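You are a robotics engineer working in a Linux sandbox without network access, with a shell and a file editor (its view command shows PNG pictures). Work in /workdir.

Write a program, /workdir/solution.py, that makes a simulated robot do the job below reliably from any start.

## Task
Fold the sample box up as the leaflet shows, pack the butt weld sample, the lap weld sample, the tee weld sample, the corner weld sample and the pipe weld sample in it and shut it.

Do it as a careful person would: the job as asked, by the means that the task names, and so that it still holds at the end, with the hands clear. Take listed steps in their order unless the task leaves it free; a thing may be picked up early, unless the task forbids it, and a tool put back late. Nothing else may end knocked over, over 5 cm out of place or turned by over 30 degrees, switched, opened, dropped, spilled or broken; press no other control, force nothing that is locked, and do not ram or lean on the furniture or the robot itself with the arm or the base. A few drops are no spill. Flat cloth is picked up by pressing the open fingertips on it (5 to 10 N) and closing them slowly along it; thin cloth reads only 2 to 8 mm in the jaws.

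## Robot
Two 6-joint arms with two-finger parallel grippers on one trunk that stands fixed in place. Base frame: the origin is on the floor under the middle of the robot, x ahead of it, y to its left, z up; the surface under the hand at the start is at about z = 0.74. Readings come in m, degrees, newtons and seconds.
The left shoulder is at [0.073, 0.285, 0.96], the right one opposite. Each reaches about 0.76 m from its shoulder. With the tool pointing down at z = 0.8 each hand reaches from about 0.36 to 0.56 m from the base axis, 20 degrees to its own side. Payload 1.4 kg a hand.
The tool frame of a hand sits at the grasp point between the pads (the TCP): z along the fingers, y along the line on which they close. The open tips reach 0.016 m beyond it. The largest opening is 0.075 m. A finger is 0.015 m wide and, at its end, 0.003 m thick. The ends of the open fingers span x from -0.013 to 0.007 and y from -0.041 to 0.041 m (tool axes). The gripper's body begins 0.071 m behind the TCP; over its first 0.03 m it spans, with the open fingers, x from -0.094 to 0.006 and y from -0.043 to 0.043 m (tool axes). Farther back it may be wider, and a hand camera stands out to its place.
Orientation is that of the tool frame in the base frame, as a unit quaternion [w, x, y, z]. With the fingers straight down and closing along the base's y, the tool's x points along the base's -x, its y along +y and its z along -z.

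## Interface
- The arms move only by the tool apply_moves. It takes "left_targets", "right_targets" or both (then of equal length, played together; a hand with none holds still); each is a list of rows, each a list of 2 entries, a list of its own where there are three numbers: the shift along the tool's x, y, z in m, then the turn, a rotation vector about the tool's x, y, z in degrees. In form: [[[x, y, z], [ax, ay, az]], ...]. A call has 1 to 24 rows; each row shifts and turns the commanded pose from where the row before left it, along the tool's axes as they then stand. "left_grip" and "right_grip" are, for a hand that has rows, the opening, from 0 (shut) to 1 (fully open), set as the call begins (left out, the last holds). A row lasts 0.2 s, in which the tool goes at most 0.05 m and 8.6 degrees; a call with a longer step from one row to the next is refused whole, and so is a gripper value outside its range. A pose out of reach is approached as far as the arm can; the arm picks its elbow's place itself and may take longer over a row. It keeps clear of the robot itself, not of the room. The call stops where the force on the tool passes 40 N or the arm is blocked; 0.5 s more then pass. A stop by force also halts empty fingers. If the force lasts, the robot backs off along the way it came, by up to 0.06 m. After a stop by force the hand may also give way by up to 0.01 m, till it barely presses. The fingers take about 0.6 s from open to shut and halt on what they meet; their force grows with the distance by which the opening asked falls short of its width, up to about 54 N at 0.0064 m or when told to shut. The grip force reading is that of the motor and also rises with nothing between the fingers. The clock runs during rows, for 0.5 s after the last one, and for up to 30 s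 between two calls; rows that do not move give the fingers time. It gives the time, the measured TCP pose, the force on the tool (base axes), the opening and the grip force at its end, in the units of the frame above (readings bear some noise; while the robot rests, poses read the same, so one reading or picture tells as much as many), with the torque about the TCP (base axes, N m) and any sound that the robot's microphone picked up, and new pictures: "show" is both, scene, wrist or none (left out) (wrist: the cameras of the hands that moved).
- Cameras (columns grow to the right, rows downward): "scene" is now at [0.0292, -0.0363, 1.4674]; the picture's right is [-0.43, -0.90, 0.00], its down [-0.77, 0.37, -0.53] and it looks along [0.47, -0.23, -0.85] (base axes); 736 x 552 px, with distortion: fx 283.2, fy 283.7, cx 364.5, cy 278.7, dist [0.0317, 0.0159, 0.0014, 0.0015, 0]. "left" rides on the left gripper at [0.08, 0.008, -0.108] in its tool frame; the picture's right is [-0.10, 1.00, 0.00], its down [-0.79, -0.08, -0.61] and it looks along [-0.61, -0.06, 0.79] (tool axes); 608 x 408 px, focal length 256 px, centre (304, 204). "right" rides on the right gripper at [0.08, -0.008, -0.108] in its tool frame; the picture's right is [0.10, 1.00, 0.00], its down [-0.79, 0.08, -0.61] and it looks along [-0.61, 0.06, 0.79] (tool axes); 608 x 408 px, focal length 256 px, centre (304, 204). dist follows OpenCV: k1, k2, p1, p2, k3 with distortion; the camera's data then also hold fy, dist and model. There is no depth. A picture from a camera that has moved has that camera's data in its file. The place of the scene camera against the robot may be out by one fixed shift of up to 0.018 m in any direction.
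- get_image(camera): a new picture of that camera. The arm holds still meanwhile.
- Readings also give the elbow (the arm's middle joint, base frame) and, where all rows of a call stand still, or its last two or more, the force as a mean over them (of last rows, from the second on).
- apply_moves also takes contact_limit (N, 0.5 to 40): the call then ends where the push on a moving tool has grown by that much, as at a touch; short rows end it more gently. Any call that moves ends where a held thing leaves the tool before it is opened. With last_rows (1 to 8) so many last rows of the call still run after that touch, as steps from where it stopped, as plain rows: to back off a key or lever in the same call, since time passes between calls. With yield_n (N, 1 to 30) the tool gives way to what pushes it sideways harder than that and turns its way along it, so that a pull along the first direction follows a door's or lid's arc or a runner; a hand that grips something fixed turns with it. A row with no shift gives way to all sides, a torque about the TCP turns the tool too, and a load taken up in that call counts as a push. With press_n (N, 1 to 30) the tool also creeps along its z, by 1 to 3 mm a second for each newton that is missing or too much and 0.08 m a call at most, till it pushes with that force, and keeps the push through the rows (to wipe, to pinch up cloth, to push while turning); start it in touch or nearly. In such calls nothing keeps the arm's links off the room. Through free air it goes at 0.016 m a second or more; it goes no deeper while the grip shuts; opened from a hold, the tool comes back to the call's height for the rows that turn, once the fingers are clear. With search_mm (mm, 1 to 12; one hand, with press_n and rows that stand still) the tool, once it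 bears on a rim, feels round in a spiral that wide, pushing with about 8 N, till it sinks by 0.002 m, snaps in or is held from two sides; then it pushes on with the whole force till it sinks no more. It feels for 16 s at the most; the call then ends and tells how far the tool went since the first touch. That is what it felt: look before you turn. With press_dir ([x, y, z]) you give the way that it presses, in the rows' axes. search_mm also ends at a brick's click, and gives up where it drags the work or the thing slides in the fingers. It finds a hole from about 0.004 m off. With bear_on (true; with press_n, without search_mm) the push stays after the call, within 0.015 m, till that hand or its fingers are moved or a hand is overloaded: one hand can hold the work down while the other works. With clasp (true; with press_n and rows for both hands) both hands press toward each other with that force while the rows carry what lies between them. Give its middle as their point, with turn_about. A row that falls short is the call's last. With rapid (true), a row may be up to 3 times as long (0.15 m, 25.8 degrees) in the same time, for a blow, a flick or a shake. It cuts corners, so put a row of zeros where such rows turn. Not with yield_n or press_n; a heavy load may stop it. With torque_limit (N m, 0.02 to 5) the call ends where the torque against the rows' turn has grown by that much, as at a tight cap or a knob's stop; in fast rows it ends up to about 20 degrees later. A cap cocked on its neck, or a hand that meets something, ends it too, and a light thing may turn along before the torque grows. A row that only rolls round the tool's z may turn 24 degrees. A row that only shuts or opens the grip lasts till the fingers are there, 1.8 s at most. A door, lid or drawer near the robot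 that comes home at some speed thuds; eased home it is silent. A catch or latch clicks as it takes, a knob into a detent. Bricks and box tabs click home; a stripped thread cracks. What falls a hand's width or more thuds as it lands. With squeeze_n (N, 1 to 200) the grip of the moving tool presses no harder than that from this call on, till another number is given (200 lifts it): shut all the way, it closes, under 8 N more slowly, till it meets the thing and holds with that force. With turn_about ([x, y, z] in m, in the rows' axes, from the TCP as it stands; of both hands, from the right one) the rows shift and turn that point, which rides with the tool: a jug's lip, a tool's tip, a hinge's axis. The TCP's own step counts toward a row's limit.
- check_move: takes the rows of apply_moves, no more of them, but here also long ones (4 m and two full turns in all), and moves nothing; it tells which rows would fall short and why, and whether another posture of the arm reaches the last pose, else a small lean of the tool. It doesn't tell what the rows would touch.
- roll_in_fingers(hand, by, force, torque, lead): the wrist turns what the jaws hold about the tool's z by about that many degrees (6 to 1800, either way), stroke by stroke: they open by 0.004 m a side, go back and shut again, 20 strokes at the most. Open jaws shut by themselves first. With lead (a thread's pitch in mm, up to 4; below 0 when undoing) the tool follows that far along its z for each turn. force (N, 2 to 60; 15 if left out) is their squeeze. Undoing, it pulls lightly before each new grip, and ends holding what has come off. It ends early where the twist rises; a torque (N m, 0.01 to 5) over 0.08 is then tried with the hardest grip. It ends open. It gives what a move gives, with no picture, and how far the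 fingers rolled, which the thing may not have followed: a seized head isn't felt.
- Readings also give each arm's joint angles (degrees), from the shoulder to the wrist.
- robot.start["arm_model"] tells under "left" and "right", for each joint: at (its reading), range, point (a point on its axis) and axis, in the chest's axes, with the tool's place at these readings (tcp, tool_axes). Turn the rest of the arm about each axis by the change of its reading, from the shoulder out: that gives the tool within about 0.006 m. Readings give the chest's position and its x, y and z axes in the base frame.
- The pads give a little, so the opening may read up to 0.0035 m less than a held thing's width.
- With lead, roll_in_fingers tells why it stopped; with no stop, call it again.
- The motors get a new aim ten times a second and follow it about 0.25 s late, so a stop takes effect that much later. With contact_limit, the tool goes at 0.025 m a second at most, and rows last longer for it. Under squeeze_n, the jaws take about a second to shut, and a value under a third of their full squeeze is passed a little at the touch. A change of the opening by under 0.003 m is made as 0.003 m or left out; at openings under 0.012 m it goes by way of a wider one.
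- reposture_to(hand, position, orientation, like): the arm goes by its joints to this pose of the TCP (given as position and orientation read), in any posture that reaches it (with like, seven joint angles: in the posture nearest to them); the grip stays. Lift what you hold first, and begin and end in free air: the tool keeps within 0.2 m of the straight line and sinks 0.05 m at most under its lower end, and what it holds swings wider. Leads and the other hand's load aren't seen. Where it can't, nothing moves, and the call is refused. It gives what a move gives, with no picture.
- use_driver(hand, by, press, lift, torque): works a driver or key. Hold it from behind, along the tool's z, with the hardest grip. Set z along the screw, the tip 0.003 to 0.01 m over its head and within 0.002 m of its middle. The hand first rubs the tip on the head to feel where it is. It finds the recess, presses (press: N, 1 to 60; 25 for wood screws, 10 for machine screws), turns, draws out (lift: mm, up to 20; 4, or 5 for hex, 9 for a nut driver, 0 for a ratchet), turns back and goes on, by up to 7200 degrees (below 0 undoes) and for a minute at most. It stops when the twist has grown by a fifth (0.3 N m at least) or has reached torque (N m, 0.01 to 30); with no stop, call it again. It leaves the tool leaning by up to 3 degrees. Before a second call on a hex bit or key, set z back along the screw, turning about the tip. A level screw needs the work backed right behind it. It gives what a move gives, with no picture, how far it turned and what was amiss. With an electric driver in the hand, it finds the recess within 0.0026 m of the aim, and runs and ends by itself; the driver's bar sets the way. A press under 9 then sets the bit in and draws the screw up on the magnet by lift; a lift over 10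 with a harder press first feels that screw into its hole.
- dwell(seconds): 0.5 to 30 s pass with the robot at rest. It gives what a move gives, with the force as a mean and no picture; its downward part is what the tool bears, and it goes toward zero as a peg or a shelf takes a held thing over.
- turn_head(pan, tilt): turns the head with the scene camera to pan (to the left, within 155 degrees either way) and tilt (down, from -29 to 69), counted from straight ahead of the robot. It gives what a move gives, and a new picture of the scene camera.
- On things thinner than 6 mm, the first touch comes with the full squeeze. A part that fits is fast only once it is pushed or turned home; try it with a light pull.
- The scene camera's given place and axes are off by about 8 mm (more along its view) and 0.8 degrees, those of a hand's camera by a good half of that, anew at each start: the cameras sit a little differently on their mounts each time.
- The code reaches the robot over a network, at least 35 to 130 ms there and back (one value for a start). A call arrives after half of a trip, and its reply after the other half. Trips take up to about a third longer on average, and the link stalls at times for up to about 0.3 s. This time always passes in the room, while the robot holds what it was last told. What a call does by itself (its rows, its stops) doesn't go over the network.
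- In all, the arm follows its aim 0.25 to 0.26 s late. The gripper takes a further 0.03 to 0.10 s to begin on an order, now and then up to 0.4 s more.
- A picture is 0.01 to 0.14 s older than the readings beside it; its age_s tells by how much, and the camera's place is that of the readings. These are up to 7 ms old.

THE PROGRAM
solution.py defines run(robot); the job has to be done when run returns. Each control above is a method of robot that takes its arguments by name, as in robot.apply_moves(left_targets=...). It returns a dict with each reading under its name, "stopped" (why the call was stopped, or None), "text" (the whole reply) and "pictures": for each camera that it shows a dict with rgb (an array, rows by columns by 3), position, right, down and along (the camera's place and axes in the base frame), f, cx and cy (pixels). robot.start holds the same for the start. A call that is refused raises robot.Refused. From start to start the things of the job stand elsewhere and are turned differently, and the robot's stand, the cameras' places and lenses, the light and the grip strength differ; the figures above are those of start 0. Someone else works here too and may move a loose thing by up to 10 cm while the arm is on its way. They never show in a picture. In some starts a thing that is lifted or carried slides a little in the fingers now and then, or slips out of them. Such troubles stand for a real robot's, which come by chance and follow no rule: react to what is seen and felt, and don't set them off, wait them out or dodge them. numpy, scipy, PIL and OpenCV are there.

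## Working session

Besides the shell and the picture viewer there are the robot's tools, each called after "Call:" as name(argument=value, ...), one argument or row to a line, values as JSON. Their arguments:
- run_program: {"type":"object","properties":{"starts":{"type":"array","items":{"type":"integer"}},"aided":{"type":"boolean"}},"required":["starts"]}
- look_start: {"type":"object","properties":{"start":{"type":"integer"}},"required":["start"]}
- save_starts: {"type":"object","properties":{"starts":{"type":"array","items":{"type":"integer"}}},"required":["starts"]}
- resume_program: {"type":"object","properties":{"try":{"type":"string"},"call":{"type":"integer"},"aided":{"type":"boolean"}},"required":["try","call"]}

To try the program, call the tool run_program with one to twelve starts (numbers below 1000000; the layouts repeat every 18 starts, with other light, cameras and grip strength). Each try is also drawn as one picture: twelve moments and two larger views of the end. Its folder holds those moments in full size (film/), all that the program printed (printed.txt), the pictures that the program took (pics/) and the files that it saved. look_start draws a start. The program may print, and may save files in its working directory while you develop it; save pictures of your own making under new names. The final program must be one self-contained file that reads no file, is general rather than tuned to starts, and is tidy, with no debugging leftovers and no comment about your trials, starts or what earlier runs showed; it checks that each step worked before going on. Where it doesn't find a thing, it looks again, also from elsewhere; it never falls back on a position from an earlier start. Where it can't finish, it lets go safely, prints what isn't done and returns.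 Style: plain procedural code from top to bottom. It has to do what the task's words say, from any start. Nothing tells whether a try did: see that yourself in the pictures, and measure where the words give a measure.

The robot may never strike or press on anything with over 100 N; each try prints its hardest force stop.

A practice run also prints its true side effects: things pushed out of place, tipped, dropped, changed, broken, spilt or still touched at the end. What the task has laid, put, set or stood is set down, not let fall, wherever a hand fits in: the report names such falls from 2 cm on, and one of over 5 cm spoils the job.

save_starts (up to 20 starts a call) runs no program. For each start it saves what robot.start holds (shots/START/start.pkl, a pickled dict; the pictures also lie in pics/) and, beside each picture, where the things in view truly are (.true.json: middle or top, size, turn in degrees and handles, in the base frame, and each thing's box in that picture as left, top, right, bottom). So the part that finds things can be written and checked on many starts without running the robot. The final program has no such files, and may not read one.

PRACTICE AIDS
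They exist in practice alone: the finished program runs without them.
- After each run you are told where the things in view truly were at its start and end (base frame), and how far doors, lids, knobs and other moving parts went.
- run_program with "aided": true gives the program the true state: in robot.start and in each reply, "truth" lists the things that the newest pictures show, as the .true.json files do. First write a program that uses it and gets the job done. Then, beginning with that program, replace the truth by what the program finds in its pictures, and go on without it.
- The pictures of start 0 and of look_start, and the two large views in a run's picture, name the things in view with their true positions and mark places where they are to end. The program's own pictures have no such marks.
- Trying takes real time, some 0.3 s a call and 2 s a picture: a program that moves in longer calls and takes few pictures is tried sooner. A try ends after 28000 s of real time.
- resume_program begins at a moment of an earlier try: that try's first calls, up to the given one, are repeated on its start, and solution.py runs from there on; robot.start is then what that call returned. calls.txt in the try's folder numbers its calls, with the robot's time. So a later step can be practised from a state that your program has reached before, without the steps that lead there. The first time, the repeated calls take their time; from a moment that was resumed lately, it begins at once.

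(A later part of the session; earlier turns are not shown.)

```bash
cd /workdir/src; cat j_pack.py k_shut.py z_run.py dev.py
```

```text
def blank_room():
    """How far each cell is from all places that the flat blank takes or passes."""
    start = place_of(S["frame"])
    return room_from_blank([start + share * (FLAT_PLACE - start) for share in np.linspace(0, 1, 7)] + [NEAR_PLACE, WORK_PLACE, (0.335, 0.125, 0), (0.362, 0.135, 0)])


def find_samples():
    """Note the loose samples, looking in more directions where some are missing."""
    found, count = [], len(SAMPLES) - len(S["packed"])
    for heading in (0, -22, 25, 55):
        for sample in sweep_for_samples(heading) if len(found) < count and (heading >= 0 or S["table_edge"] < -0.52) else []:
            if is_loose(sample) and all(apart(sample["foot"], other["foot"]) > 0.035 for other in found):
                found.append(sample)
    S["samples"] = sorted(found, key=lambda sample: -sample["quality"])[:count]


def is_loose(sample):
    """Whether this may be a sample that is yet to be packed, and not a part of the other things on the table."""
    u, v, _ = S["frame"][1].T @ (sample["foot"] - S["frame"][0])
    packed = angle("front wall") > 60 and abs(u) < 0.095 and abs(v) < 0.08
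    return not packed and (sample["foot"][1] < S["sample_side"] or S["bare"][cell_of(sample["foot"])] > 0.015)


def clear_the_way():
    """Set aside every sample that lies on the blank or where it is to go."""
    map_ground(scene_camera())
    S["bare"], S["sample_side"] = distance_to(~S["wood"]), S["frame"][0][1] - 0.17
    find_samples()
    room = blank_room()
    for _ in range(12):
        in_way = [sample for sample in S["samples"] if room[cell_of(sample["foot"])] < 0.04]
        if not in_way:
            return park("right")
        try:
            sample = min(in_way, key=lambda sample: sample["foot"][1])
            pick(sample)
            set_aside(sample, room)
        except MISHAPS as mishap:
            print(f"set a sample aside: {mishap}")
            put_back()
            find_samples()
    raise RuntimeError("could not clear the blank")


def cloth_in_view(cam):
    """The cells of the orange cloth, how far each is from the blank, and how far inside the cloth."""
    orange = cv2.morphologyEx(from_above(cam, (cam["tint"] > 0.9).astype(np.uint8), TABLE + 0.005), cv2.MORPH_OPEN, np.ones((3, 3)))
    _, labels, stats, _ = cv2.connectedComponentsWithStats(orange)
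    cloth = (stats[labels, -1] > 500) & (orange > 0)
    return CORNER + CELL * np.argwhere(cloth), room_from_blank([place_of(S["frame"])])[cloth], distance_to(~cloth)[cloth]


def free_from_cloth():
    """Where the cloth's corner lies on or under the blank, hold the blank down and draw the corner off it, or it would be dragged along."""
    for _ in range(3):
        cells, gap, depth = cloth_in_view(scene_camera())
        if (gap < 0.007).sum() < 12:
            return
        corner = cells[gap < 0.007].mean(0)
        spot = np.r_[cells[(np.hypot(*(cells - corner).T) + 5 * np.maximum(0.024 - gap, 0) + 3 * np.maximum(0.012 - depth, 0)).argmin()], TABLE]
        way, heading, hold = 0.05 * np.r_[unit(cells.mean(0) - corner), 0], bearing(spot), on_table([0, 0.02, 0])
        try:
            go(left=[raised("left"), pressing("left", hold, 0.14), pressing("left", hold, 0.015)], grips={"left": 0, "right": 0.45}, squeeze_n=30,
               right=travel(leaning(spot + 0.04 * UP, heading, 28)), rest=0)
            go(left=pressing("left", hold, -0.002), right=leaning(spot + 0.002 * UP, heading, 28), step=0.004)
            go(left=pressing("left", hold, 0, 12))
            shut("right", leaning(spot + 0.002 * UP, heading, 28), 30)
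            go(right=[leaning(spot + 0.5 * way + 0.02 * UP, heading, 34), leaning(spot + way + 0.025 * UP, heading, 40)], step=0.008)
            go(right=S["aim"]["right"], grips={"right": 0.45}, rest=3)
            go(left=pressing("left", hold, 0.05), right=leaning(spot + 0.5 * way + 0.08 * UP, heading, 40), step=0.015, rest=0)
            park(*HANDS)
            overlook("left")
            park("left")
        except MISHAPS as mishap:
            print(f"draw the cloth off: {mishap}")
            let_go()


def put_back():
    """Take a sample that is still held back to where it lay, or else lower it till it rests; then let go."""
    try:
        if holding():
            set_down(S["hold"]["foot"], S["hold"]["heading"], S["hold"]["tilt"], None if angle("back wall") else 0.79)
    except MISHAPS:
        with suppress(*MISHAPS):
            if holding():
                go(right=(np.r_[true_pose("right")[0][:2], TABLE + 0.014], true_pose("right")[1]), step=0.01, contact_limit=12)
    S["hold"] = None
    let_go()


def free_slot(half):
    """The place (u, v) in the box that has the most room for a sample of these half sizes, the corners first."""
    def crowding(slot):
        return sum(max(0, (half + other + [0.01, 0.004] - abs(slot - place)).min()) for place, other in S["packed"])
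    edge, front, back = 0.066 - half[0], 0.02, -0.036
    return min(np.array([(edge, front), (-edge, front), (edge, back), (-edge, back), (0, -0.008), (0, front), (0, back)]), key=crowding)


def over_box():
    return at([0, -0.05, 0.135], [0.12, sd(22), -cd(22)], [0, -1, 0])


def check_contents():
    """Look into the box: forget each place that turns out empty, and note a sample that lies at none of them."""
    go(right=travel(over_box(), 0.86), show="wrist", rest=3)
    if not see_box("right"):
        overlook("right", BACK_WALL)
        go(right=over_box(), show="wrist", rest=3)
    cam = hand_camera("right", S["last"])
    floor = np.mgrid[-0.08:0.081:0.003, -0.06:0.052:0.003].reshape(2, -1).T
    pixels = project(cam, [on_table([u, v, 0.012]) for u, v in floor])
    steel = floor[map_coordinates(prepare(cam)["tint"], pixels.T[::-1], order=0, mode="nearest") < 0.22]
    S["packed"] = [(place, half) for place, half in S["packed"] if (abs(steel - place) < half + 0.005).all(1).sum() > 15]
    for place, half in S["packed"]:
        steel = steel[(abs(steel - place) > half + 0.014).any(1)]
    if len(steel) > 50 and len(S["packed"]) + len(S["samples"]) < len(SAMPLES):
        S["packed"].append((np.median(steel, axis=0), np.array([0.026, 0.026])))


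def put_in_box(sample):
    """Carry the held sample over the lid and set it down in the box."""
    hold = S["hold"]
    go(right=travel(over_box()), step=0.03, show="wrist", rest=3)
    check_hold()
    look("right")
    half = np.array([0.025, 0.018] if hold["width"] > 0.042 else [0.018 if hold["width"] < 0.02 else hold["width"] / 2, 0.025])
    slot = free_slot(half)
    foot, heading = on_table([*slot, CARD]), place_of(S["frame"])[2] + 90
    tilts = np.arange(np.clip(hold["tilt"] - 12, 18, 28), 34, 2)
    tilt = next((t for t in tilts if margin("right", *leaning(tip_on(foot, heading, t) + 0.07 * UP, heading, t)) > 6), tilts[-1])
    set_down(foot, heading, tilt, TABLE + 0.075)
    S["packed"].append((slot, half))
    S["samples"] = [other for other in S["samples"] if other is not sample]
    check_contents()


def take_stock():
    """Find the box and the samples anew, in it and around it."""
    S["samples"] = []
    find_box("right", BACK_WALL)
    set_box_ready()
    check_contents()
    find_samples()


def pack_samples():
    """Put the samples into the box, the handiest first."""
    for _ in range(20):
        try:
            if not S["samples"] and len(S["packed"]) < len(SAMPLES):
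                take_stock()
            if not S["samples"]:
                break
            sample = min(S["samples"], key=lambda sample: plan_grip(sample)[-1])
            pick(sample)
            put_in_box(sample)
        except MISHAPS as mishap:
            print(f"pack a sample: {mishap}")
            put_back()
            S["samples"] = []
    park("right")


TUCK = [0.2, -sd(38), -cd(38)], [-1, 0, 0]
SPAN = 0.072
# The lid's way up and over: the back wall's and the lid's bend, the finger's place on the lid (mm), the hand's pitch and its push (N).
LIFT = ((14, 0, 120, 20, 0), (30, 0, 110, 22, 0.5), (50, 3, 90, 30, 1), (62, 6, 80, 33, 1))
SWING = ((70, 10, 72, 33, 1), (88, 25, 62, 30, 1.5))
# The flap's way in: the left fingertips' place (v, z in mm), the lid's bend, and the push on the lid (N).
SHOEHORN = ((58, 77, 66, 2), (59, 68, 71, 3), (61, 63, 80, 5))
SHUT = {"back wall": 88, "lid": 92, "flap": 86} | dict.fromkeys(EARS, 89)
LID_STATES = [{"back wall": wall, "lid": lid, "flap": 60} for wall in range(10, 86, 5) for lid in range(0, min(wall + 21, 61), 10)]
LID_STATES += [{"back wall": 88, "lid": lid, "flap": min(lid + 5, 86)} for lid in range(50, 96, 3)]


def on_lid(wall, lid, reach, pitch, push=0, width=0):
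    """The right hand's upper fingertip on the lid's outer face, reach (mm) from its crease."""
    R, t = folded("lid", {"back wall": wall, "lid": lid})
    tip = R @ [0, -0.1271 - reach / 1000, -0.002] + t
    return at(tip, [0, cd(pitch), -sd(pitch)], [-1, 0, 0], push * R[:, 2], TIP + [0, width / 2, 0])


def over_corner(lid, push):
    """One right fingertip on the lid and the other behind the upright back wall."""
    return on_lid(90, lid, 62, np.degrees(np.arcsin((0.062 * sd(lid) - 0.003 * cd(lid) + 0.001) / SPAN)), push, SPAN)


def on_front(v, z, push=0, press=0):
    """The shut left fingertips at (v, z) in mm by the front wall."""
    return at([0, v / 1000, z / 1000], *TUCK, [0, -push, -press])


def lid_bend():
    return angle("back wall") + angle("lid")


def is_shut():
    return lid_bend() >= 173


def swing_lid():
    """Hold the front wall down and bring the lid over, till its flap hangs above that wall."""
    low = lid_bend() < 70
    if low:
        set_box_ready()
    under = np.clip(angle("back wall") + 0.72 * angle("lid") - 4.5, 3.5, 11)
    pitch = 29 - 0.8 * under
    p, R, _ = on_lid(under, 0, 165, pitch) if low else on_lid(45, 0, 80, 33)
    go(right=[raised("right"), (np.r_[p[0], p[1] - 0.03, max(p[2] + 0.08, 0.9)], R), (p + [0, -0.02, 0.02], R), (p, R)],
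       left=[raised("left"), on_front(100, 90)], grips=dict.fromkeys(HANDS, 0), squeeze_n=30, rest=0)
    go(left=on_front(69, 68), step=0.02, rest=0)
    go(left=on_front(69, 54), step=0.004, rest=0)
    go(left=on_front(69, 57, 0, 8))
    if low:
        go(right=[on_lid(*stage) for stage in ((under, 0, 128, pitch),) + LIFT], step=0.012, rest=0)
    go(right=[on_lid(*stage, SPAN) for stage in SWING], grips={"right": SPAN / 0.075}, step=0.01, rest=0)
    go(right=over_corner(42, 1.5), step=0.006)
    go(left=[on_front(72, 62), on_front(115, 70)], rest=0)
    go(left=on_front(120, 112), right=over_corner(56, 2), step=0.012, rest=0)


def felt_bend():
    """The lid's bend, from the height of the right hand on it."""
    return 62 + (TABLE + 0.061 - tip_of("right")[2]) / 0.00072


def tuck_flap(deeper, higher):
    """Bend the flap in with the left fingertips and follow it down behind the front wall. Tells whether the lid came down."""
    extra = 0
    for _ in range(4):
        go(left=on_front(94, 112), right=over_corner(61 + extra, 2), step=0.006, rest=3)
        if abs(felt_bend() - 61.5) < 1.5:
            break
        extra += np.clip(61.5 - felt_bend(), -4, 4)
    for v, z, push in ((80, 106, 0), (68, 97, 2), (59, 88, 3)):
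        go(left=on_front(v - deeper, z + higher, push), step=0.004)
    for v, z, bend, push in SHOEHORN:
        go(left=on_front(v - deeper, z + higher, 3), right=over_corner(bend + extra, push), step=0.003)
    if felt_bend() > 75:
        return True
    go(right=over_corner(61 + extra, 2), left=on_front(70, 76), step=0.004)
    go(left=[on_front(105, 76), on_front(115, 112)], step=0.01, rest=0)
    return False


def shut_lid():
    """Swing the lid over, tuck its flap in and press it home."""
    overlook("right", LID_STATES)
    if is_shut():
        return
    swing_lid()
    if not any(tuck_flap(*change) for change in ((0, 0), (5, 0), (2, 7), (7, -5))):
        raise RuntimeError("the flap would not go in")
    go(left=on_front(64, 64, 2), right=over_corner(86, 6), step=0.003, rest=1)
    go(left=on_front(84, 68), right=over_corner(86, 5), step=0.004)
    go(left=[on_front(82, 92), on_front(52, 87)], right=over_corner(86, 3), step=0.012)
    go(left=on_front(52, 54, 0, 3), step=0.004)
    ask("dwell", seconds=SET_TIME)
    p, R, _ = over_corner(90, 0)
    go(right=(p - 0.06 * R[:, 2], R), left=on_front(52, 100), step=0.01, rest=0)
    park(*HANDS)
    ask("dwell", seconds=SET_TIME)
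    S["angles"].update(SHUT)
    overlook("right", LID_STATES)


def shut_box():
    see_to("shut the lid", shut_lid, is_shut, "right", LID_STATES)
    park(*HANDS)


def measure_arms():
    for pan in (0, -15, 15):
        try:
            park(*HANDS)
            ask("turn_head", pan=pan, tilt=65)
            return calibrate()
        except MISHAPS as mishap:
            print(f"measure the arms: {mishap}")
            S["errors"] = dict.fromkeys(HANDS, ARM_USUAL)
            let_go()
    raise RuntimeError("could not measure the arms against the blank")


def run(robot):
    begin(robot)
    undone = ["folding the box", "packing the samples", "shutting the box"]
    try:
        measure_arms()
        clear_the_way()
        free_from_cloth()
        fold_box()
        undone.remove("folding the box")
        pack_samples()
        if len(S["packed"]) == len(SAMPLES):
            undone.remove("packing the samples")
        shut_box()
        undone.remove("shutting the box")
    except MISHAPS as mishap:
        print(f"Stopped: {mishap}.")
        put_back()
    print(f"Not done: {', '.join(undone)} ({len(S['packed'])} samples are in)." if undone else "The box is folded, packed and shut.")


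import pickle, os, sys, io, traceback


class Tape:
    def __init__(self, robot, resume):
        self.robot, self.Refused, self.n, self.old = robot, robot.Refused, 0, []
        self.start = robot.start
        if resume:
            self.out, sys.stdout = sys.stdout, io.StringIO()
            self.start, old = pickle.load(open(f"/workdir/runs/{resume[0]}/tape.pkl", "rb"))
            self.old = old[:resume[1]]
        self.calls = []

    def __getattr__(self, name):
        def call(**k):
            self.n += 1
            if self.n <= len(self.old):
                was, r = self.old[self.n - 1]
                assert was == name, (self.n, was, name)
                if self.n == len(self.old):
                    sys.stdout = self.out
                    print("=========== resumed at", self.n)
            else:
                try:
                    r = getattr(self.robot, name)(**k)
                except self.Refused as e:
                    r = str(e)
            self.calls.append((name, r))
            if isinstance(r, str):
                print("!! refused", r[:150])
                raise self.Refused(r)
            if r.get("stopped") or "out of reach" in r["text"]:
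                print("!!", self.n, r["stopped"], [l[:160] for l in r["text"].split("\n") if "out of reach" in l])
            if r.get("heard"):
                print("heard", self.n, r["heard"])
            if r.get("truth"):
                TRUTH.update({short(t["name"]): dict(t, call=self.n) for t in r["truth"]})
            r = dict(r)
            if r.get("pictures"):
                r["pictures"] = {k: dict(c) for k, c in r["pictures"].items()}
            return r
        return call


TRUTH = {}


def short(name):
    return name.replace("sample box ", "").replace("left", "far").replace("right", "near").replace("lid flap", "flap").replace("lid wing", "wing").replace(" weld sample", "")


def true_place():
    t = TRUTH["sample box"]
    yaw = t["yaw"] % 360 - 180
    if "lid" in TRUTH and TRUTH["lid"]["call"] == t["call"] and abs(TRUTH.get("back wall", {}).get("now", 9)) < 3:
        d = np.array(TRUTH["lid"]["centre"]) - t["centre"]
        yaw += ((np.degrees(np.arctan2(d[1], d[0])) + 90 - yaw + 180) % 360 - 180) * 0.7
    return np.array([t["centre"][0], t["centre"][1], yaw])


def abbr(n):
    return n.replace('far ', 'F').replace('near ', 'N').replace(' wall', 'W').replace('front ear', 'fe').replace('back ear', 'be').replace('wall ', '')


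def state(tag, hands=()):
    r = S["last"]
    out = f"[{tag}] #{S['robot'].n} t={r['time_s']:.0f}"
    if "frame" in S:
        p = place_of(S["frame"])
        out += f" box=({1000 * p[0]:.0f},{1000 * p[1]:.0f},{p[2]:.1f})"
        if "sample box" in TRUTH:
            d = p - true_place()
            out += f" err=({1000 * d[0]:.0f},{1000 * d[1]:.0f},{d[2]:.1f})" + (f" TILT{TRUTH['sample box']['tilt']}" if TRUTH['sample box']['tilt'] > 1 else "")
    for n in PANELS:
        a, t = S["angles"].get(n, 0), TRUTH.get(n, {}).get("now")
        if abs(a) > 2 or (t and abs(t) > 2):
            out += f" {abbr(n)}={a:.0f}" + (f"/{t:.0f}" if t is not None and abs(t - a) > 2.5 else "")
    for h in hands:
        o, B = S["frame"]
        p, R = true_pose(h)
        cp, cR, _ = S["aim"][h]
        out += f"\n      {h[0]} tip={np.round(B.T @ (p + R @ TIP - o) * 1000, 1)} aim={np.round(B.T @ (cp + cR @ TIP - o) * 1000)} rot={np.round(B.T @ np.degrees(Rot.from_matrix(R @ cR.T).as_rotvec()), 1)} F={np.round(B.T @ r[h + '_wrist_force'], 1)} w={r[h + '_width']} m={margin(h, cp, cR):.0f}"
    print(out)


def sample_text(s):
    out = f"{s['kind']}({1000 * s['foot'][0]:.0f},{1000 * s['foot'][1]:.0f},{1000 * s['foot'][2] - 740:.0f},y{s['yaw'] % 180:.0f},q{s['quality']:.2f})"
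    known = [(apart(TRUTH[n]["centre"], s["foot"]), n) for n in SAMPLES if n in TRUTH]
    if known:
        d, n = min(known)
        out += f"~{n[:3] if n != s['kind'] else ''}{1000 * d:.0f}"
    return out


def show_samples():
    print("  samples", f"edge {S['table_edge']:.3f}", *map(sample_text, S["samples"]))


def spy(name, after):
    inner = globals().get(name)
    if inner is None:
        return

    def outer(*a, **k):
        r = inner(*a, **k)
        after(r, *a, **k)
        return r
    globals()[name] = outer


def spy_agreement(r, cam, frame, angles, only=None):
    if only is None:
        S["q"] = r


spy("agreement", spy_agreement)
spy("see_box", lambda r, hand, *free: state(f"{hand[0]} {'ok' if r else 'BAD'} {S['q'][0]:.0f}/{S['q'][1]:.2f}"))
spy("pick", lambda r, sample: print(f"  pick #{S['robot'].n}", sample_text(sample), {k: round(float(v), 4) for k, v in S["hold"].items() if k != "foot"}))
spy("set_down", lambda r, foot, heading, tilt, height: print(f"  down #{S['robot'].n}", np.round(foot, 3), round(heading), round(tilt)))
spy("check_contents", lambda r: print("  contents", len(S["packed"]), S.get("steel")))
spy("drag", lambda r, place: print("  dragged to", place))
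spy("find_samples", lambda r: show_samples())
spy("calibrate", lambda r: state("cal"))
job = run


def run(robot):
    screen, sys.stdout = sys.stdout, open("log.txt", "w")
    global RESUME
    if isinstance(RESUME, list):
        RESUME = min(RESUME, key=lambda r: abs(r[2] - robot.start["time_s"]))
    tape = Tape(robot, RESUME)
    try:
        job(tape)
    except Exception:
        traceback.print_exc(file=sys.stdout)
    finally:
        if tape.n <= len(tape.old) and tape.old:
            print(sys.stdout.getvalue()[-1500:], file=tape.out)
        sys.stdout.flush()
        print(open("log.txt").read().splitlines()[-1][:100], file=screen)
        pickle.dump((tape.start, tape.calls), open("tape.pkl", "wb"))
        pickle.dump({k: v for k, v in S.items() if k in ("errors", "scene_fix")}, open("cal.pkl", "wb"))


def restore(robot, run, **angles):
    begin(robot)
    S.update(pickle.load(open(f"/workdir/runs/{run}/cal.pkl", "rb")))
    for hand in HANDS:
        resync(hand)
        anchor(hand)
    park(*HANDS)
    robot.get_image(camera="scene")
    S["angles"] = {n: 89 for n in PANELS if n.endswith(("side", "ear", "wing"))}
    S["angles"].update({"front wall": 88, "wall top": 79, "inner wall": 100}, **angles)
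    S["angles"].update({n: TRUTH[n]["now"] for n in PANELS if "now" in TRUTH.get(n, {})})
    S["frame"] = frame_of(true_place())
    S["table_edge"] = -0.43
```

```bash
cd /workdir/src; cat d_see.py e_calibrate.py
```

```text
# The cut edges of each panel on the flat blank (mm), with the card to their left.
CUTS = {
    "front wall": [[(92.2, 76), (92.2, 126)], [(-92.2, 126), (-92.2, 76)]],
    "back wall": [[(92.2, -126), (92.2, -76)], [(-92.2, -76), (-92.2, -126)]],
    "inner wall": [[(88, 137), (88, 181)], [(-88, 181), (-88, 137)], [(30, 183), (-30, 183)], [(65, 185.2), (36, 185.2)], [(-36, 185.2), (-65, 185.2)]],
    "flap": [[(-82, -269), (-70, -309.3), (70, -309.3), (82, -269)]]}
for name, (parent, point, out, corners) in PANELS.items():
    if name.startswith(("far", "near")):
        line = corners[1:3] if "side" in name else corners + corners[:1] if "ear" in name[4:] else corners
        line = line[1:] if "ear" in name[4:] else line
        CUTS[name] = [line if cv2.contourArea(np.float32(corners), True) > 0 else line[::-1]]
SLOTS = [[(35, 66.4), (66, 66.4)], [(-35, 66.4), (-66, 66.4)]]
CUT, FOLD, SLOT, RIM, BAND = range(5)


def list_marks():
    """Points every 6 mm along all cuts, creases and slots: their panel, place, way across the line, and kind."""
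    lines = [(name, line, CUT) for name in CUTS for line in CUTS[name]] + [("base", line, SLOT) for line in SLOTS]
    for name, (parent, point, out, corners) in PANELS.items():
        if parent:
            lines.append((name, [c for c in corners if abs(np.dot(np.subtract(c, point), out)) < 0.1], FOLD))
    marks = []
    for name, line, kind in lines:
        line = np.column_stack([np.array(line) / 1000, np.full(len(line), CARD / 2)])
        for a, b in zip(line, line[1:]):
            n = max(1, int(np.linalg.norm(b - a) / 0.006))
            marks += [(list(PANELS).index(name), a + (b - a) * s, np.cross(unit(b - a), UP), kind) for s in (np.arange(n) + 0.5) / n]
    return [np.array(column) for column in zip(*marks)]


MARK_PANEL, MARK_POINT, MARK_ACROSS, MARK_KIND = list_marks()
PARENT = np.array([list(PANELS).index(parent or "base") for parent, *_ in PANELS.values()])


def stance(frame, angles):
    """Turn and shift of every panel in the base frame."""
    R, t = (np.array(column) for column in zip(*(folded(name, angles) for name in PANELS)))
    return frame[1] @ R, frame[0] + t @ frame[1].T


def placed(panels, panel, points):
    return np.einsum("nij,nj->ni", panels[0][panel], points) + panels[1][panel]


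def marks_in_view(eye, frame, angles):
    """The marks that no panel hides from the eye: panel, place on the flat blank, way along, look, and width (m)."""
    R, t = panels = stance(frame, angles)
    P = placed(panels, MARK_PANEL, MARK_POINT)
    sight = eye - P
    e = sight / np.linalg.norm(sight, axis=1)[:, None]
    across, face, parent_face = np.einsum("nij,nj->ni", R[MARK_PANEL], MARK_ACROSS), R[MARK_PANEL, :, 2], R[PARENT[MARK_PANEL], :, 2]
    inner, facing = (face * e).sum(1), (across * e).sum(1)
    bend = np.array([angles.get(name, 0) for name in PANELS])[MARK_PANEL]
    look = np.select([(MARK_KIND == CUT) & (facing < 0.2), (MARK_KIND == FOLD) & (abs(bend) < 25)], [RIM, BAND], MARK_KIND)
    seen = np.where((look == BAND) | (look == SLOT), inner > 0.25, True)
    seen &= (look != BAND) | ~np.isin(MARK_PANEL, [list(PANELS).index(n) for n in ("wall top", "inner wall")])
    for k, (_, _, _, corners) in enumerate(PANELS.values()):
        start, way = (P - t[k]) @ R[k], sight @ R[k]
        s = (CARD / 2 - start[:, 2]) / np.where(abs(way[:, 2]) < 1e-9, 1e-9, way[:, 2])
        hit, corners = 1000 * (start + s[:, None] * way)[:, None, :2], np.array(corners, float)
        sides = np.roll(corners, -1, 0) - corners
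        turns = sides[:, 0] * (hit - corners)[..., 1] - sides[:, 1] * (hit - corners)[..., 0]
        seen &= ~(((turns > 0).all(1) | (turns < 0).all(1)) & (s > 0.004) & (s < 1))
    lift = np.where(look == CUT, 0, np.sign(inner))[:, None] * face + (look == FOLD)[:, None] * np.sign((parent_face * e).sum(1))[:, None] * parent_face
    points = MARK_POINT + np.einsum("nji,nj->ni", R[MARK_PANEL], lift) * CARD / 2
    width = np.choose(look, [CARD * facing, 0, 0.003 * abs(inner), 0, 0.005 * np.sqrt(1 - np.minimum(facing ** 2, 1))])
    return MARK_PANEL[seen], points[seen], np.cross(UP, MARK_ACROSS)[seen], look[seen], width[seen]


def prepare(picture):
    """Add the picture's log brightness, its tint (0 for grey, 0.42 for card, 0.53 for wood) and a mask of all other things."""
    if "log" not in picture:
        rgb = cv2.GaussianBlur(picture["rgb"].astype(np.float32), (0, 0), 0.8) + 4
        tint = np.log(rgb[..., 0] / rgb[..., 2])
        tint -= np.median(tint[tint < 0.33])
        other = cv2.morphologyEx(((tint < 0.22) | (tint > 0.9)).astype(np.uint8), cv2.MORPH_OPEN, np.ones((7, 7)))
        picture.update(log=np.log(picture["rgb"].astype(np.float32).mean(2) + 8), tint=tint, hidden=cv2.dilate(other, np.ones((5, 5))).astype(np.float32))
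    return picture


def likeness(look, slope, curve):
    """How much a slope and a curvature of the log brightness resemble a mark of this look; below zero where they don't."""
    dark, edge = np.maximum(curve, 0), abs(slope)
    return np.select([look == CUT, look == SLOT, look == BAND, look == RIM],
                     [2 * np.tanh(dark / 0.1) - 0.5, 2 * np.tanh(dark / 0.1) - 0.5, np.tanh(curve / 0.02) - 0.2, np.tanh((edge / 0.03) ** 2) - 0.3],
                     0.5 * np.tanh((edge / 0.03) ** 2) - 0.2)


def scan_marks(cam, frame, angles, reach, only=None):
    """Rate the picture across each visible mark, up to reach (m) to either side."""
    panel, points, along, look, width = marks_in_view(cam["position"], frame, angles)
    panels = stance(frame, angles)
    P = placed(panels, panel, points)
    depth = (P - cam["position"]) @ cam["along"]
    pixels = project(cam, P)
    tangent = project(cam, placed(panels, panel, points + 0.0016 * along)) - pixels
    outward = project(cam, placed(panels, panel, points + 0.0016 * np.cross(along, UP))) - pixels
    length, scale = np.linalg.norm(tangent, axis=1), cam["f"] / np.maximum(depth, 0.01)
    keep = (depth > 0.05) & (pixels > 0).all(1) & (pixels < cam["log"].shape[::-1]).all(1) & (length > 0.0005 * scale)
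    if only is not None:
        keep &= np.isin(panel, [list(PANELS).index(name) for name in only])
    panel, points, look, width, pixels, tangent, outward, length, scale = (a[keep] for a in (panel, points, look, width, pixels, tangent, outward, length, scale))
    normals = tangent[:, ::-1] * [1, -1] / length[:, None]
    normals *= np.where((normals * outward).sum(1) < 0, -1, 1)[:, None]
    step = np.maximum(0.4, 0.25 * width * scale)
    n = int(min(np.max(reach * scale / step, initial=0), 120)) + 8
    grid = pixels[:, None, None] + (normals * step[:, None])[:, None, None] * np.arange(-n, n + 1)[:, None, None] + tangent[:, None, None] * np.arange(-2, 3)[:, None]
    light, tint = (map_coordinates(cam[key], [grid[..., 1], grid[..., 0]], order=1, mode="nearest").mean(2) for key in ("log", "tint"))
    hidden = map_coordinates(cam["hidden"], [grid[..., 2, 1], grid[..., 2, 0]], order=0, cval=1)
    rating = likeness(look[:, None], 2 * gaussian_filter1d(light, 2, axis=1, order=1), 4 * gaussian_filter1d(light - light[:, n:n + 1], 2, axis=1, order=2))
    rating += 0.7 * (look == RIM)[:, None] * np.tanh(np.maximum(gaussian_filter1d(tint, 2, axis=1, order=1), 0) ** 2 / 0.009 ** 2)
    rating[gaussian_filter1d(hidden, 2, axis=1) > 0.1] = 0
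    return dict(panel=panel, points=points, look=look, pixels=pixels, normals=normals, step=step, scale=scale, rating=rating,
                offsets=np.arange(-n, n + 1) * step[:, None], clear=hidden[:, n] == 0)


def best_matches(scan, reach):
    """For each mark the best place within about reach (m): panel, point, pixel, the pixel's normal and a weight."""
    rating, window = scan["rating"], np.maximum(reach * scan["scale"], 1.2)[:, None]
    best = (rating * np.exp(-0.5 * (scan["offsets"] / window) ** 2) * (abs(scan["offsets"]) < 1.5 * window)).argmax(1).clip(1, rating.shape[1] - 2)
    rows = np.arange(len(best))
    before, peak, after = (rating[rows, best + k] for k in (-1, 0, 1))
    offset = scan["offsets"][rows, best] + scan["step"] * np.clip(0.5 * (before - after) / np.minimum(before - 2 * peak + after, -1e-6), -1, 1)
    good = (peak > 0.15) & scan["clear"]
    return [a[good] for a in (scan["panel"], scan["points"], scan["pixels"] + scan["normals"] * offset[:, None], scan["normals"], peak)]


def misses(cam, panels, match):
    return ((project(cam, placed(panels, match[0], match[1])) - match[2]) * match[3]).sum(1)


def softened(cam, panels, match, scale=1):
    miss = misses(cam, panels, match) / scale
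    return np.sqrt(match[4]) * np.sign(miss) * np.sqrt(np.log1p(miss ** 2))


def nudged(frame, x):
    """The frame shifted by x[:3] (m) and turned by x[3:6] (deg)."""
    return frame[0] + x[:3], cv2.Rodrigues(np.radians(x[3:6]))[0] @ frame[1]


def slide_to_fit(cam, frame, angles, shift, turn, only=None):
    """Try all shifts and turns on the table up to these, and give the frame that suits the picture best."""
    scan = scan_marks(cam, frame, angles, 1.4 * shift + 0.002 * turn, only)
    P = placed(stance(frame, angles), scan["panel"], scan["points"])
    moves = [[0.001, 0, 0], [0, 0.001, 0], np.cross(UP, P - frame[0]) * np.radians(1)]
    rates = np.array([((project(cam, P + move) - scan["pixels"]) * scan["normals"]).sum(1) / scan["step"] for move in moves], np.float32)
    rating = gaussian_filter1d(maximum_filter1d(scan["rating"], 5, axis=1), 1.5, axis=1)
    rating = np.pad(rating, [(0, 0), (1, 1)]).astype(np.float32)
    shifts, turns = np.arange(-1000 * shift, 1000 * shift + 0.1, 1.5), np.arange(-turn, turn + 0.1, 1)
    trials = np.stack(np.meshgrid(shifts, shifts, turns), -1).reshape(-1, 3).astype(np.float32)
    scores = np.concatenate([rating[np.arange(len(P)), np.clip(np.rint(part @ rates).astype(int) + rating.shape[1] // 2, 0, rating.shape[1] - 1)].sum(1)
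                             for part in np.array_split(trials, 20)])
    x, y, yaw = trials[np.argmax(scores - 3 * ((trials / [1000 * shift, 1000 * shift, turn]) ** 2).sum(1))]
    return nudged(frame, np.array([x / 1000, y / 1000, 0, 0, 0, yaw]))


def carried_by(name):
    """The panel and all that hang on it."""
    return [name] + [n for child in PANELS if PANELS[child][0] == name for n in carried_by(child)]


def swing_to_fit(cam, frame, angles, options):
    """The angles, changed by that one of these options which suits the picture best."""
    def score(trial):
        scan = scan_marks(cam, frame, trial, 0.003)
        near = np.exp(-0.5 * (scan["offsets"] / np.maximum(0.0025 * scan["scale"], 1.2)[:, None]) ** 2)
        return ((gaussian_filter1d(scan["rating"], 2, axis=0) + 0.5) * near - 0.5).max(1)[scan["clear"]].sum() if len(near) else 0
    return max(({**angles, **option} for option in options), key=score)


def span(name, low, high):
    return [{name: bend} for bend in np.arange(low, high + 0.1, 2.5)]


def refine(cam, frame, angles, spread, free, reaches):
    """Fit the frame and the free angles to the marks. Gives both, the spread of all that was fitted, and the last match."""
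    spread = np.r_[spread, np.full(len(free), 6.0)]
    x = np.zeros(len(spread))

    def state(x):
        return nudged(frame, x), {**angles, **{name: angles.get(name, 0) + d for name, d in zip(free, x[6:])}}

    for reach in reaches:
        match = best_matches(scan_marks(cam, *state(x), 1.5 * reach), reach)
        x, doubt = solve(lambda y: softened(cam, stance(*state(y)), match, max(1, 300 * reach)), x, spread, 1e-3)
    return *state(x), doubt, match


def agreement(cam, frame, angles, only=None):
    """The sum of the ratings right on the marks, and their mean."""
    scan = scan_marks(cam, frame, angles, 0.002, only)
    rating = np.where(abs(scan["offsets"]) <= np.maximum(0.001 * scan["scale"], 0.9)[:, None], scan["rating"], -1).max(1, initial=-1)[scan["clear"]]
    return rating.sum(), rating.sum() / (len(rating) + 5)


CELL, CORNER, CELLS = 0.003, np.array([-0.15, -0.9]), (400, 540)


def from_above(cam, image, z=TABLE):
    """The image laid out on a level plane: rows along x, columns along y."""
    cells = CORNER + CELL * np.indices(CELLS).reshape(2, -1).T
    pixels = project(cam, np.column_stack([cells, np.full(len(cells), z)])).reshape(*CELLS, 2).astype(np.float32)
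    return cv2.remap(image, pixels, None, cv2.INTER_LINEAR)


def silhouette(eye, frame, angles):
    """What the box hides of the table from the eye, as a square of cells about the box's origin."""
    mask = np.zeros((241, 241), np.float32)
    for name in PANELS:
        P = frame[0] + outline(name, angles) @ frame[1].T
        P = eye + (P - eye) * (eye[2] - TABLE) / (eye[2] - P[:, 2:])
        cv2.fillPoly(mask, [np.int32(16 * (120 + (P - frame[0])[:, 1::-1] / CELL))], 1, shift=4)
    return mask


def search_table(cam, angles):
    """The frame at which the box's dull silhouette stands out best from the wood."""
    tint, seen = from_above(cam, cam["tint"]), (from_above(cam, 1 - cam["hidden"]) > 0.99).astype(np.float32)
    local = cv2.GaussianBlur(tint * seen, (0, 0), 8) / (cv2.GaussianBlur(seen, (0, 0), 8) + 1e-3)
    contrast = np.clip(tint - local, -0.05, 0.05) * seen
    found = []
    for yaw in np.arange(-75, 76, 2.5):
        mask = silhouette(cam["position"], frame_of((0.33, 0.1, yaw)), angles)
        score = cv2.matchTemplate(contrast, cv2.GaussianBlur(mask, (0, 0), 5) - cv2.GaussianBlur(mask, (0, 0), 1), cv2.TM_CCORR)
        cell = np.unravel_index(score.argmax(), score.shape)
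        found.append((score.max(), *(CORNER + CELL * (np.array(cell) + 120)), yaw))
    return frame_of(max(found)[1:])


# Poses from which each hand views the flat blank: the tip (mm from the blank's middle), the fingers' lean and the camera's side.
SURVEY = {
    "left": [((0, 40, 190), (0, 0), (-1, 0)), ((0, 130, 100), (0, 0), (-1, 0)), ((0, 0, 100), (0, 0), (-1, 0)),
             ((-30, -50, 100), (0, -0.3), (-1, 0)), ((100, 0, 60), (0.1, 0), (0, 1)), ((100, 0, 60), (0.6, 0), (0, 1)),
             ((-60, 0, 60), (0, 0), (0, 1)), ((-70, 0, 60), (-0.5, -0.4), (0, 1)), ((0, 50, 60), (0, -0.6), (0, 1)),
             ((0, 50, 60), (0, -0.6), (-1, 0)), ((50, 100, 60), (0, 0), (-1, -0.6)), ((50, 0, 60), (0.6, 0), (-1, 0))],
    "right": [((0, -130, 190), (0, 0), (-1, 0)), ((0, -250, 100), (0, 0), (-1, 0)), ((0, -150, 100), (0, 0), (-1, 0)),
              ((-20, -50, 100), (0, 0.3), (-1, 0)), ((80, -200, 70), (0, 0), (0, -1)), ((100, -200, 70), (0.6, 0), (0, -1)),
              ((-50, -200, 70), (0, 0), (0, -1)), ((-50, -200, 70), (-0.3, 0.4), (0, -1)), ((0, -100, 70), (0, 0.6), (0, -1)),
              ((0, -60, 70), (0, 0.6), (-1, 0)), ((20, -220, 70), (0, 0), (-1, 0.2)), ((50, -200, 70), (0.6, 0), (-1, 0))]}


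def match_blank(cam, first):
    """The marks of the flat blank in a picture whose camera's place is known only roughly, or None."""
    frame = search_table(cam, {}) if first else slide_to_fit(cam, S["frame"], {}, 0.018, 4)
    frame, _, _, match = refine(cam, frame, {}, [0.02, 0.02, 0.015, 4, 4, 4], [], (0.012, 0.008)[:2 * first] + (0.006, 0.004, 0.003, 0.002, 0.0015))
    strength, mean = agreement(cam, frame, {})
    return match if strength > 50 and mean > 0.4 else None


def fingertip_pixels(hand, replies):
    """The open fingertips in the tool's frame, and where they show in the median of these pictures."""
    light = np.median([np.exp(r["pictures"][hand]["log"]) for r in replies], axis=0).astype(np.float32)
    cam = camera_on(hand, replies[0]["pictures"][hand], np.zeros(3), np.eye(3), ARM_USUAL)
    width = np.mean([r[hand + "_width"] for r in replies])
    tips = np.array([[0.005, side * (width / 2 + 0.0015), 0.016] for side in (-1, 1)])
    pixels = []
    for x, y in project(cam, tips).round().astype(int):
        patch = cv2.resize(light[y - 22:y + 32, x - 22:x + 22], None, fx=4, fy=4, interpolation=cv2.INTER_CUBIC)
        patch = cv2.GaussianBlur(patch, (0, 0), 2)
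        labels = cv2.connectedComponents((patch < (np.median(patch[:20]) + np.percentile(patch[-30:], 15)) / 2).astype(np.uint8))[1]
        finger = labels == np.bincount(labels[-1][labels[-1] > 0], minlength=2).argmax()
        top = np.argmax(finger.sum(1) >= 8)
        pixels.append([x - 22.4 + np.nonzero(finger[top + 4:top + 16])[1].mean() / 4, y - 22.5 + top / 4])
    return tips, np.array(pixels)


def fit_arms(views, tips, guess):
    """Fit the errors of the arms that have views, and the blank's place, which the scene camera put at guess."""
    spread = np.r_[0.01, 0.01, 0.6, np.tile(ARM_SPREAD, len(views))]

    def residuals(x):
        panels, parts = stance(frame_of(guess + x[:3]), {}), []
        for hand, errors in zip(views, ARM_USUAL + x[3:].reshape(-1, 21)):
            parts += [0.2 * softened(hand_camera(hand, r, errors), panels, match) for r, match in views[hand]]
            if hand in tips:
                cam = camera_on(hand, views[hand][0][0]["pictures"][hand], np.zeros(3), np.eye(3), errors)
                parts.append((project(cam, tips[hand][0]) - tips[hand][1]).ravel() / 0.5)
        return np.concatenate(parts)

    x = np.concatenate([place_of(S["frame"]) - guess] + [S["errors"][hand] - ARM_USUAL for hand in views])
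    x = solve(residuals, x, spread, 1e-5)[0]
    S["errors"].update(zip(views, ARM_USUAL + x[3:].reshape(-1, 21)))
    S["frame"] = frame_of(guess + x[:3])


def scene_camera():
    """A picture of the scene camera, with its place corrected."""
    cam, (R, t) = prepare(ask("get_image", camera="scene")["pictures"]["scene"]), S["scene_fix"]
    return dict(cam, position=R @ cam["position"] + t, **{key: R @ cam[key] for key in ("right", "down", "along")})


def box_in_scene(cam, loose=1.0, option={}):
    """The box's frame as the scene camera sees it, or None; loose scales how far the camera's height and tilt may be out."""
    angles = {**S["angles"], **option}
    frame = slide_to_fit(cam, search_table(cam, angles), angles, 0.009, 2)
    frame = refine(cam, frame, angles, [0.02, 0.02, 0.012 * loose, 0.8 * loose, 0.8 * loose, 2], [], (0.005, 0.003, 0.002))[0]
    return frame if agreement(cam, frame, angles)[1] > 0.3 else None


def survey(hand, guess):
    """View the flat blank from many postures, fitting the arm's errors on the way. Gives the replies that showed it well."""
    views, S["frame"] = [], frame_of(guess)
    for tip, lean, side in SURVEY[hand]:
        R = axes([*lean, -1], [*side, 0])
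        aim = np.array([0.32, min(guess[1], 0.16), TABLE]) + np.array(tip) / 1000 - R @ TIP, R
        r = go(**{hand: aim}, grips={hand: 1}, show="wrist", rest=3)
        prepare(r["pictures"][hand])
        match = match_blank(hand_camera(hand, r), not views)
        if match is not None:
            views.append((r, match))
            fit_arms({hand: views}, {}, guess)
    go(**{hand: [(aim[0] + 0.08 * UP, DOWN), PARK[hand]]})
    if len(views) < 8:
        raise RuntimeError("the blank was not seen well enough")
    return [(r, best_matches(scan_marks(hand_camera(hand, r), S["frame"], {}, 0.003), 0.0015)) for r, _ in views]


def calibrate():
    """Use the flat blank as a gauge for both arms and all three cameras."""
    before = box_in_scene(scene_camera())
    if before is None:
        raise RuntimeError("the blank was not found")
    views = {hand: survey(hand, place_of(before)) for hand in HANDS}
    after = box_in_scene(scene_camera())
    if after is None or (abs(place_of(after) - place_of(before)) > [0.004, 0.004, 1]).any():
        raise RuntimeError("the blank moved while it was measured")
    fit_arms(views, {hand: fingertip_pixels(hand, [r for r, _ in views[hand]]) for hand in HANDS}, place_of(after))
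    turn = S["frame"][1] @ after[1].T
    S["scene_fix"] = turn, S["frame"][0] - turn @ after[0]
```

```bash
cd /workdir/src; cat t37.py; cat t32.py; cat t31.py; cat ed.py; ls /workdir/runs | tail -40 | tr '\n' ' '; df -h /workdir | tail -1
```

```text
exec(open('/workdir/src/w.py').read())
import glob
for run in sorted(sum([glob.glob(f'/workdir/runs/{a}_start*') for a in sys.argv[1:]],[])):
    run=os.path.basename(run)
    try: st,calls=tape(run); S.update(pickle.load(open(f'/workdir/runs/{run}/cal.pkl','rb')))
    except Exception as e: continue
    now={}; o=run; wait=0
    for i,(n,r) in enumerate(calls,1):
        if isinstance(r,str): continue
        T=things(r)
        if 'sample box' in T: fr=true_frame(r); tilt=T['sample box']['tilt']
        now.update({k:t['now'] for k,t in T.items() if 'now' in t})
        if now.get('far back ear',0)>30: break
        if n=='dwell':
            nm=max(SIDES,key=lambda s:now.get(s,0)); h='left' if nm=='far side' else 'right'
            p,R=true_pose(h,r); tip=1000*fr[1].T@(p+R@TIP-fr[0]); X=fr[1].T@R
            o+=f" |#{i} {nm[0]} {now[nm]:.0f} tilt{tilt} tip{np.round(tip)} z{np.round(X[:,2],2)} w{1000*r[h+'_width']:.1f}"; wait=4
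        elif wait:
            wait-=1
            if not wait: o+=f" ->{now[nm]:.0f}"
    print(o, 'end',now['far side'],now['near side'])
exec(open('/workdir/src/w.py').read())
import glob
for run in sorted(sum([glob.glob(f'/workdir/runs/{a}_start*') for a in sys.argv[1:]],[])):
    run=os.path.basename(run)
    try: st,calls=tape(run)
    except Exception as e: continue
    now={}; hist=[]
    for i,(n,r) in enumerate(calls,1):
        if not isinstance(r,str):
            for k,t in things(r).items():
                if 'now' in t: now[k]=t['now']
        hist.append(dict(now))
    o=run
    e=next((i for i,h in enumerate(hist) if h.get('back wall',0)>25),len(hist))-3
    for n in EARS:
        a=np.array([h.get(n,0) for h in hist[:e]]); k=a.argmax()
        o+=f" | {n[0]}{n.split()[1][0]} max{a[k]:.0f} side{hist[k][PANELS[n][0]]:.0f} then {a[min(k+6,e-1)]:.0f} end {a[-1]:.0f}"
    w=np.array([h.get('back wall',0) for h in hist]); k=w[e:e+12].argmax()+e if e+12<len(hist) else e
    print(o, f"| wall max {w[k]:.0f} ->",np.round(w[k+4:k+50:5]).astype(int))
exec(open('/workdir/src/w.py').read())
import glob
for run in sorted(sum([glob.glob(f'/workdir/runs/{a}_start*') for a in sys.argv[1:]],[])):
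    run=os.path.basename(run)
    try: st,calls=tape(run)
    except Exception as e: continue
    now={}; hist=[]
    for i,(n,r) in enumerate(calls,1):
        if isinstance(r,str): continue
        for k,t in things(r).items():
            if 'now' in t: now[k]=t['now']
        hist.append(dict(now))
    k=next((i for i,h in enumerate(hist) if h.get('flap',0)>45 and h.get('back wall',0)+h.get('lid',0)>60 and i>260 and h.get('far wing',0)>70 and 'right_width' in calls[i][1] and calls[i][1]['left_width']<0.002 and calls[i][1]['right_width']<0.002),None)
    j=next((i for i,h in enumerate(hist) if h.get('flap',0)>45),None)
    if k is None or j is None: print(run,'-'); continue
    f=lambda h:f"W{h['back wall']:.0f} L{h['lid']:.0f} F{h['far back ear']:.0f} N{h['near back ear']:.0f}"
    print(run,k+1,'after flap',f(hist[min(j+8,k-1)]),'| before',f(hist[k-1]),'| lift',f(hist[k]),'| swing',f(hist[k+1]),'|',f(hist[k+2]))
def sub(f,a,b,n=1):
    s=open(f).read(); assert s.count(a)>=1,(f,a); open(f,'w').write(s.replace(a,b) if n==0 else s.replace(a,b,n))
060_start6 060_start8 061_start0 061_start1 061_start11 061_start14 061_start15 061_start2 061_start3 061_start4 061_start5 061_start6 061_start7 061_start8 062_start0 062_start1 062_start10 062_start13 062_start14 062_start15 062_start2 062_start27 062_start35 062_start4 062_start6 062_start8 063_start0 063_start10 063_start13 063_start15 063_start19 063_start2 063_start21 063_start23 063_start25 063_start29 063_start35 063_start8 064_start10 065_start10 /dev/vda        252G   13G   69G  16% /
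```

```bash
cd /workdir/src; for r in ../runs/06[123]_start*; do [ -f $r/log.txt ] && echo -n "$(basename $r): " && grep -o "Fside=[0-9/]*" $r/log.txt | awk -F= '{split($2,a,"/"); if (a[1]>70 && n<3) {printf "%s ", $2; n++}}' && echo -n " | " && grep -o "Nside=[0-9/]*" $r/log.txt | awk -F= '{split($2,a,"/"); if (a[1]>70 && n<3) {printf "%s ", $2; n++}}'; echo; done; python3 t31.py 063
```

```text
061_start0: 82 84 84  | 80 80 80 
061_start1: 83 84 85  | 82 82 82 
061_start11: 81/85 84 84  | 82 82 82 
061_start14: 81/85 86 86  | 85/82 83 83 
061_start15: 82 85 85  | 82 82 82 
061_start2: 81/84 85 85  | 82 82 82 
061_start3: 78/85 85 84  | 82 82 82 
061_start4: 81/85 85 85  | 84 82 82 
061_start5: 78/85 83 85  | 82 83 83 
061_start6: 80/85 85 85  | 82 82 82 
061_start7: 79/85 85 86  | 82 82 82 
061_start8: 78/85 85 85  | 86/82 82 82 
062_start0: 82/85 84 85  | 71 83 82 
062_start1: 82/85 85 85  | 82 82 82 
062_start10: 80/84 85 85  | 82 82 82 
062_start13: 81/84 85 85  | 82 82 82 
062_start14: 81 82 83  | 89/82 82 82 
062_start15: 82/85 85 85  | 83 82 82 
062_start2: 82/84 84 85  | 81 82 82 
062_start27: 82/85 84 85  | 82 82 82 
062_start35: 82/85 84 84  | 83 82 82 
062_start4: 81/85 84 84  | 71 71 83 
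062_start6: 81/85 85 85  | 82 82 82 
062_start8: 80/85 85 85  | 86/83 83 83 
063_start0: 83 85 85  | 82 82 82 
063_start10: 78 80 80  | 82 82 82 
063_start13: 82/85 85 85  | 82 82 82 
063_start15: 81/84 84 85  | 82 82 82 
063_start19: 83 85 84  | 83 81 81 
063_start2: 80/85 85 85  | 82 82 82 
063_start21: 81/85 86 86  | 82 82 82 
063_start23: 82/85 85 86  | 82 83 83 
063_start25: 82/85 85 85  | 82 82 82 
063_start29: 82 85 84  | 83 82 82 
063_start35: 82 83 83  | 84 82 82 
063_start8: 81/85 85 85  | 85/82 82 82 
063_start0 400 after flap W8 L0 F79 N84 | before W5 L2 F79 N84 | lift W27 L58 F79 N84 | swing W71 L50 F88 N88 | W90 L32 F90 N90
063_start10 -
063_start13 -
063_start15 -
063_start19 -
063_start2 360 after flap W17 L-1 F82 N84 | before W20 L-1 F82 N84 | lift W63 L6 F82 N84 | swing W90 L18 F90 N90 | W90 L40 F90 N90
063_start21 347 after flap W9 L4 F79 N84 | before W10 L4 F79 N70 | lift W10 L76 F79 N70 | swing W12 L91 F79 N70 | W12 L91 F79 N70
063_start23 -
063_start25 -
063_start29 386 after flap W18 L-1 F82 N84 | before W20 L-1 F82 N84 | lift W62 L6 F82 N84 | swing W90 L15 F90 N90 | W90 L38 F90 N90
063_start35 378 after flap W20 L-1 F82 N85 | before W21 L-1 F81 N85 | lift W62 L6 F81 N85 | swing W90 L15 F90 N90 | W90 L37 F90 N90
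063_start8 -
```

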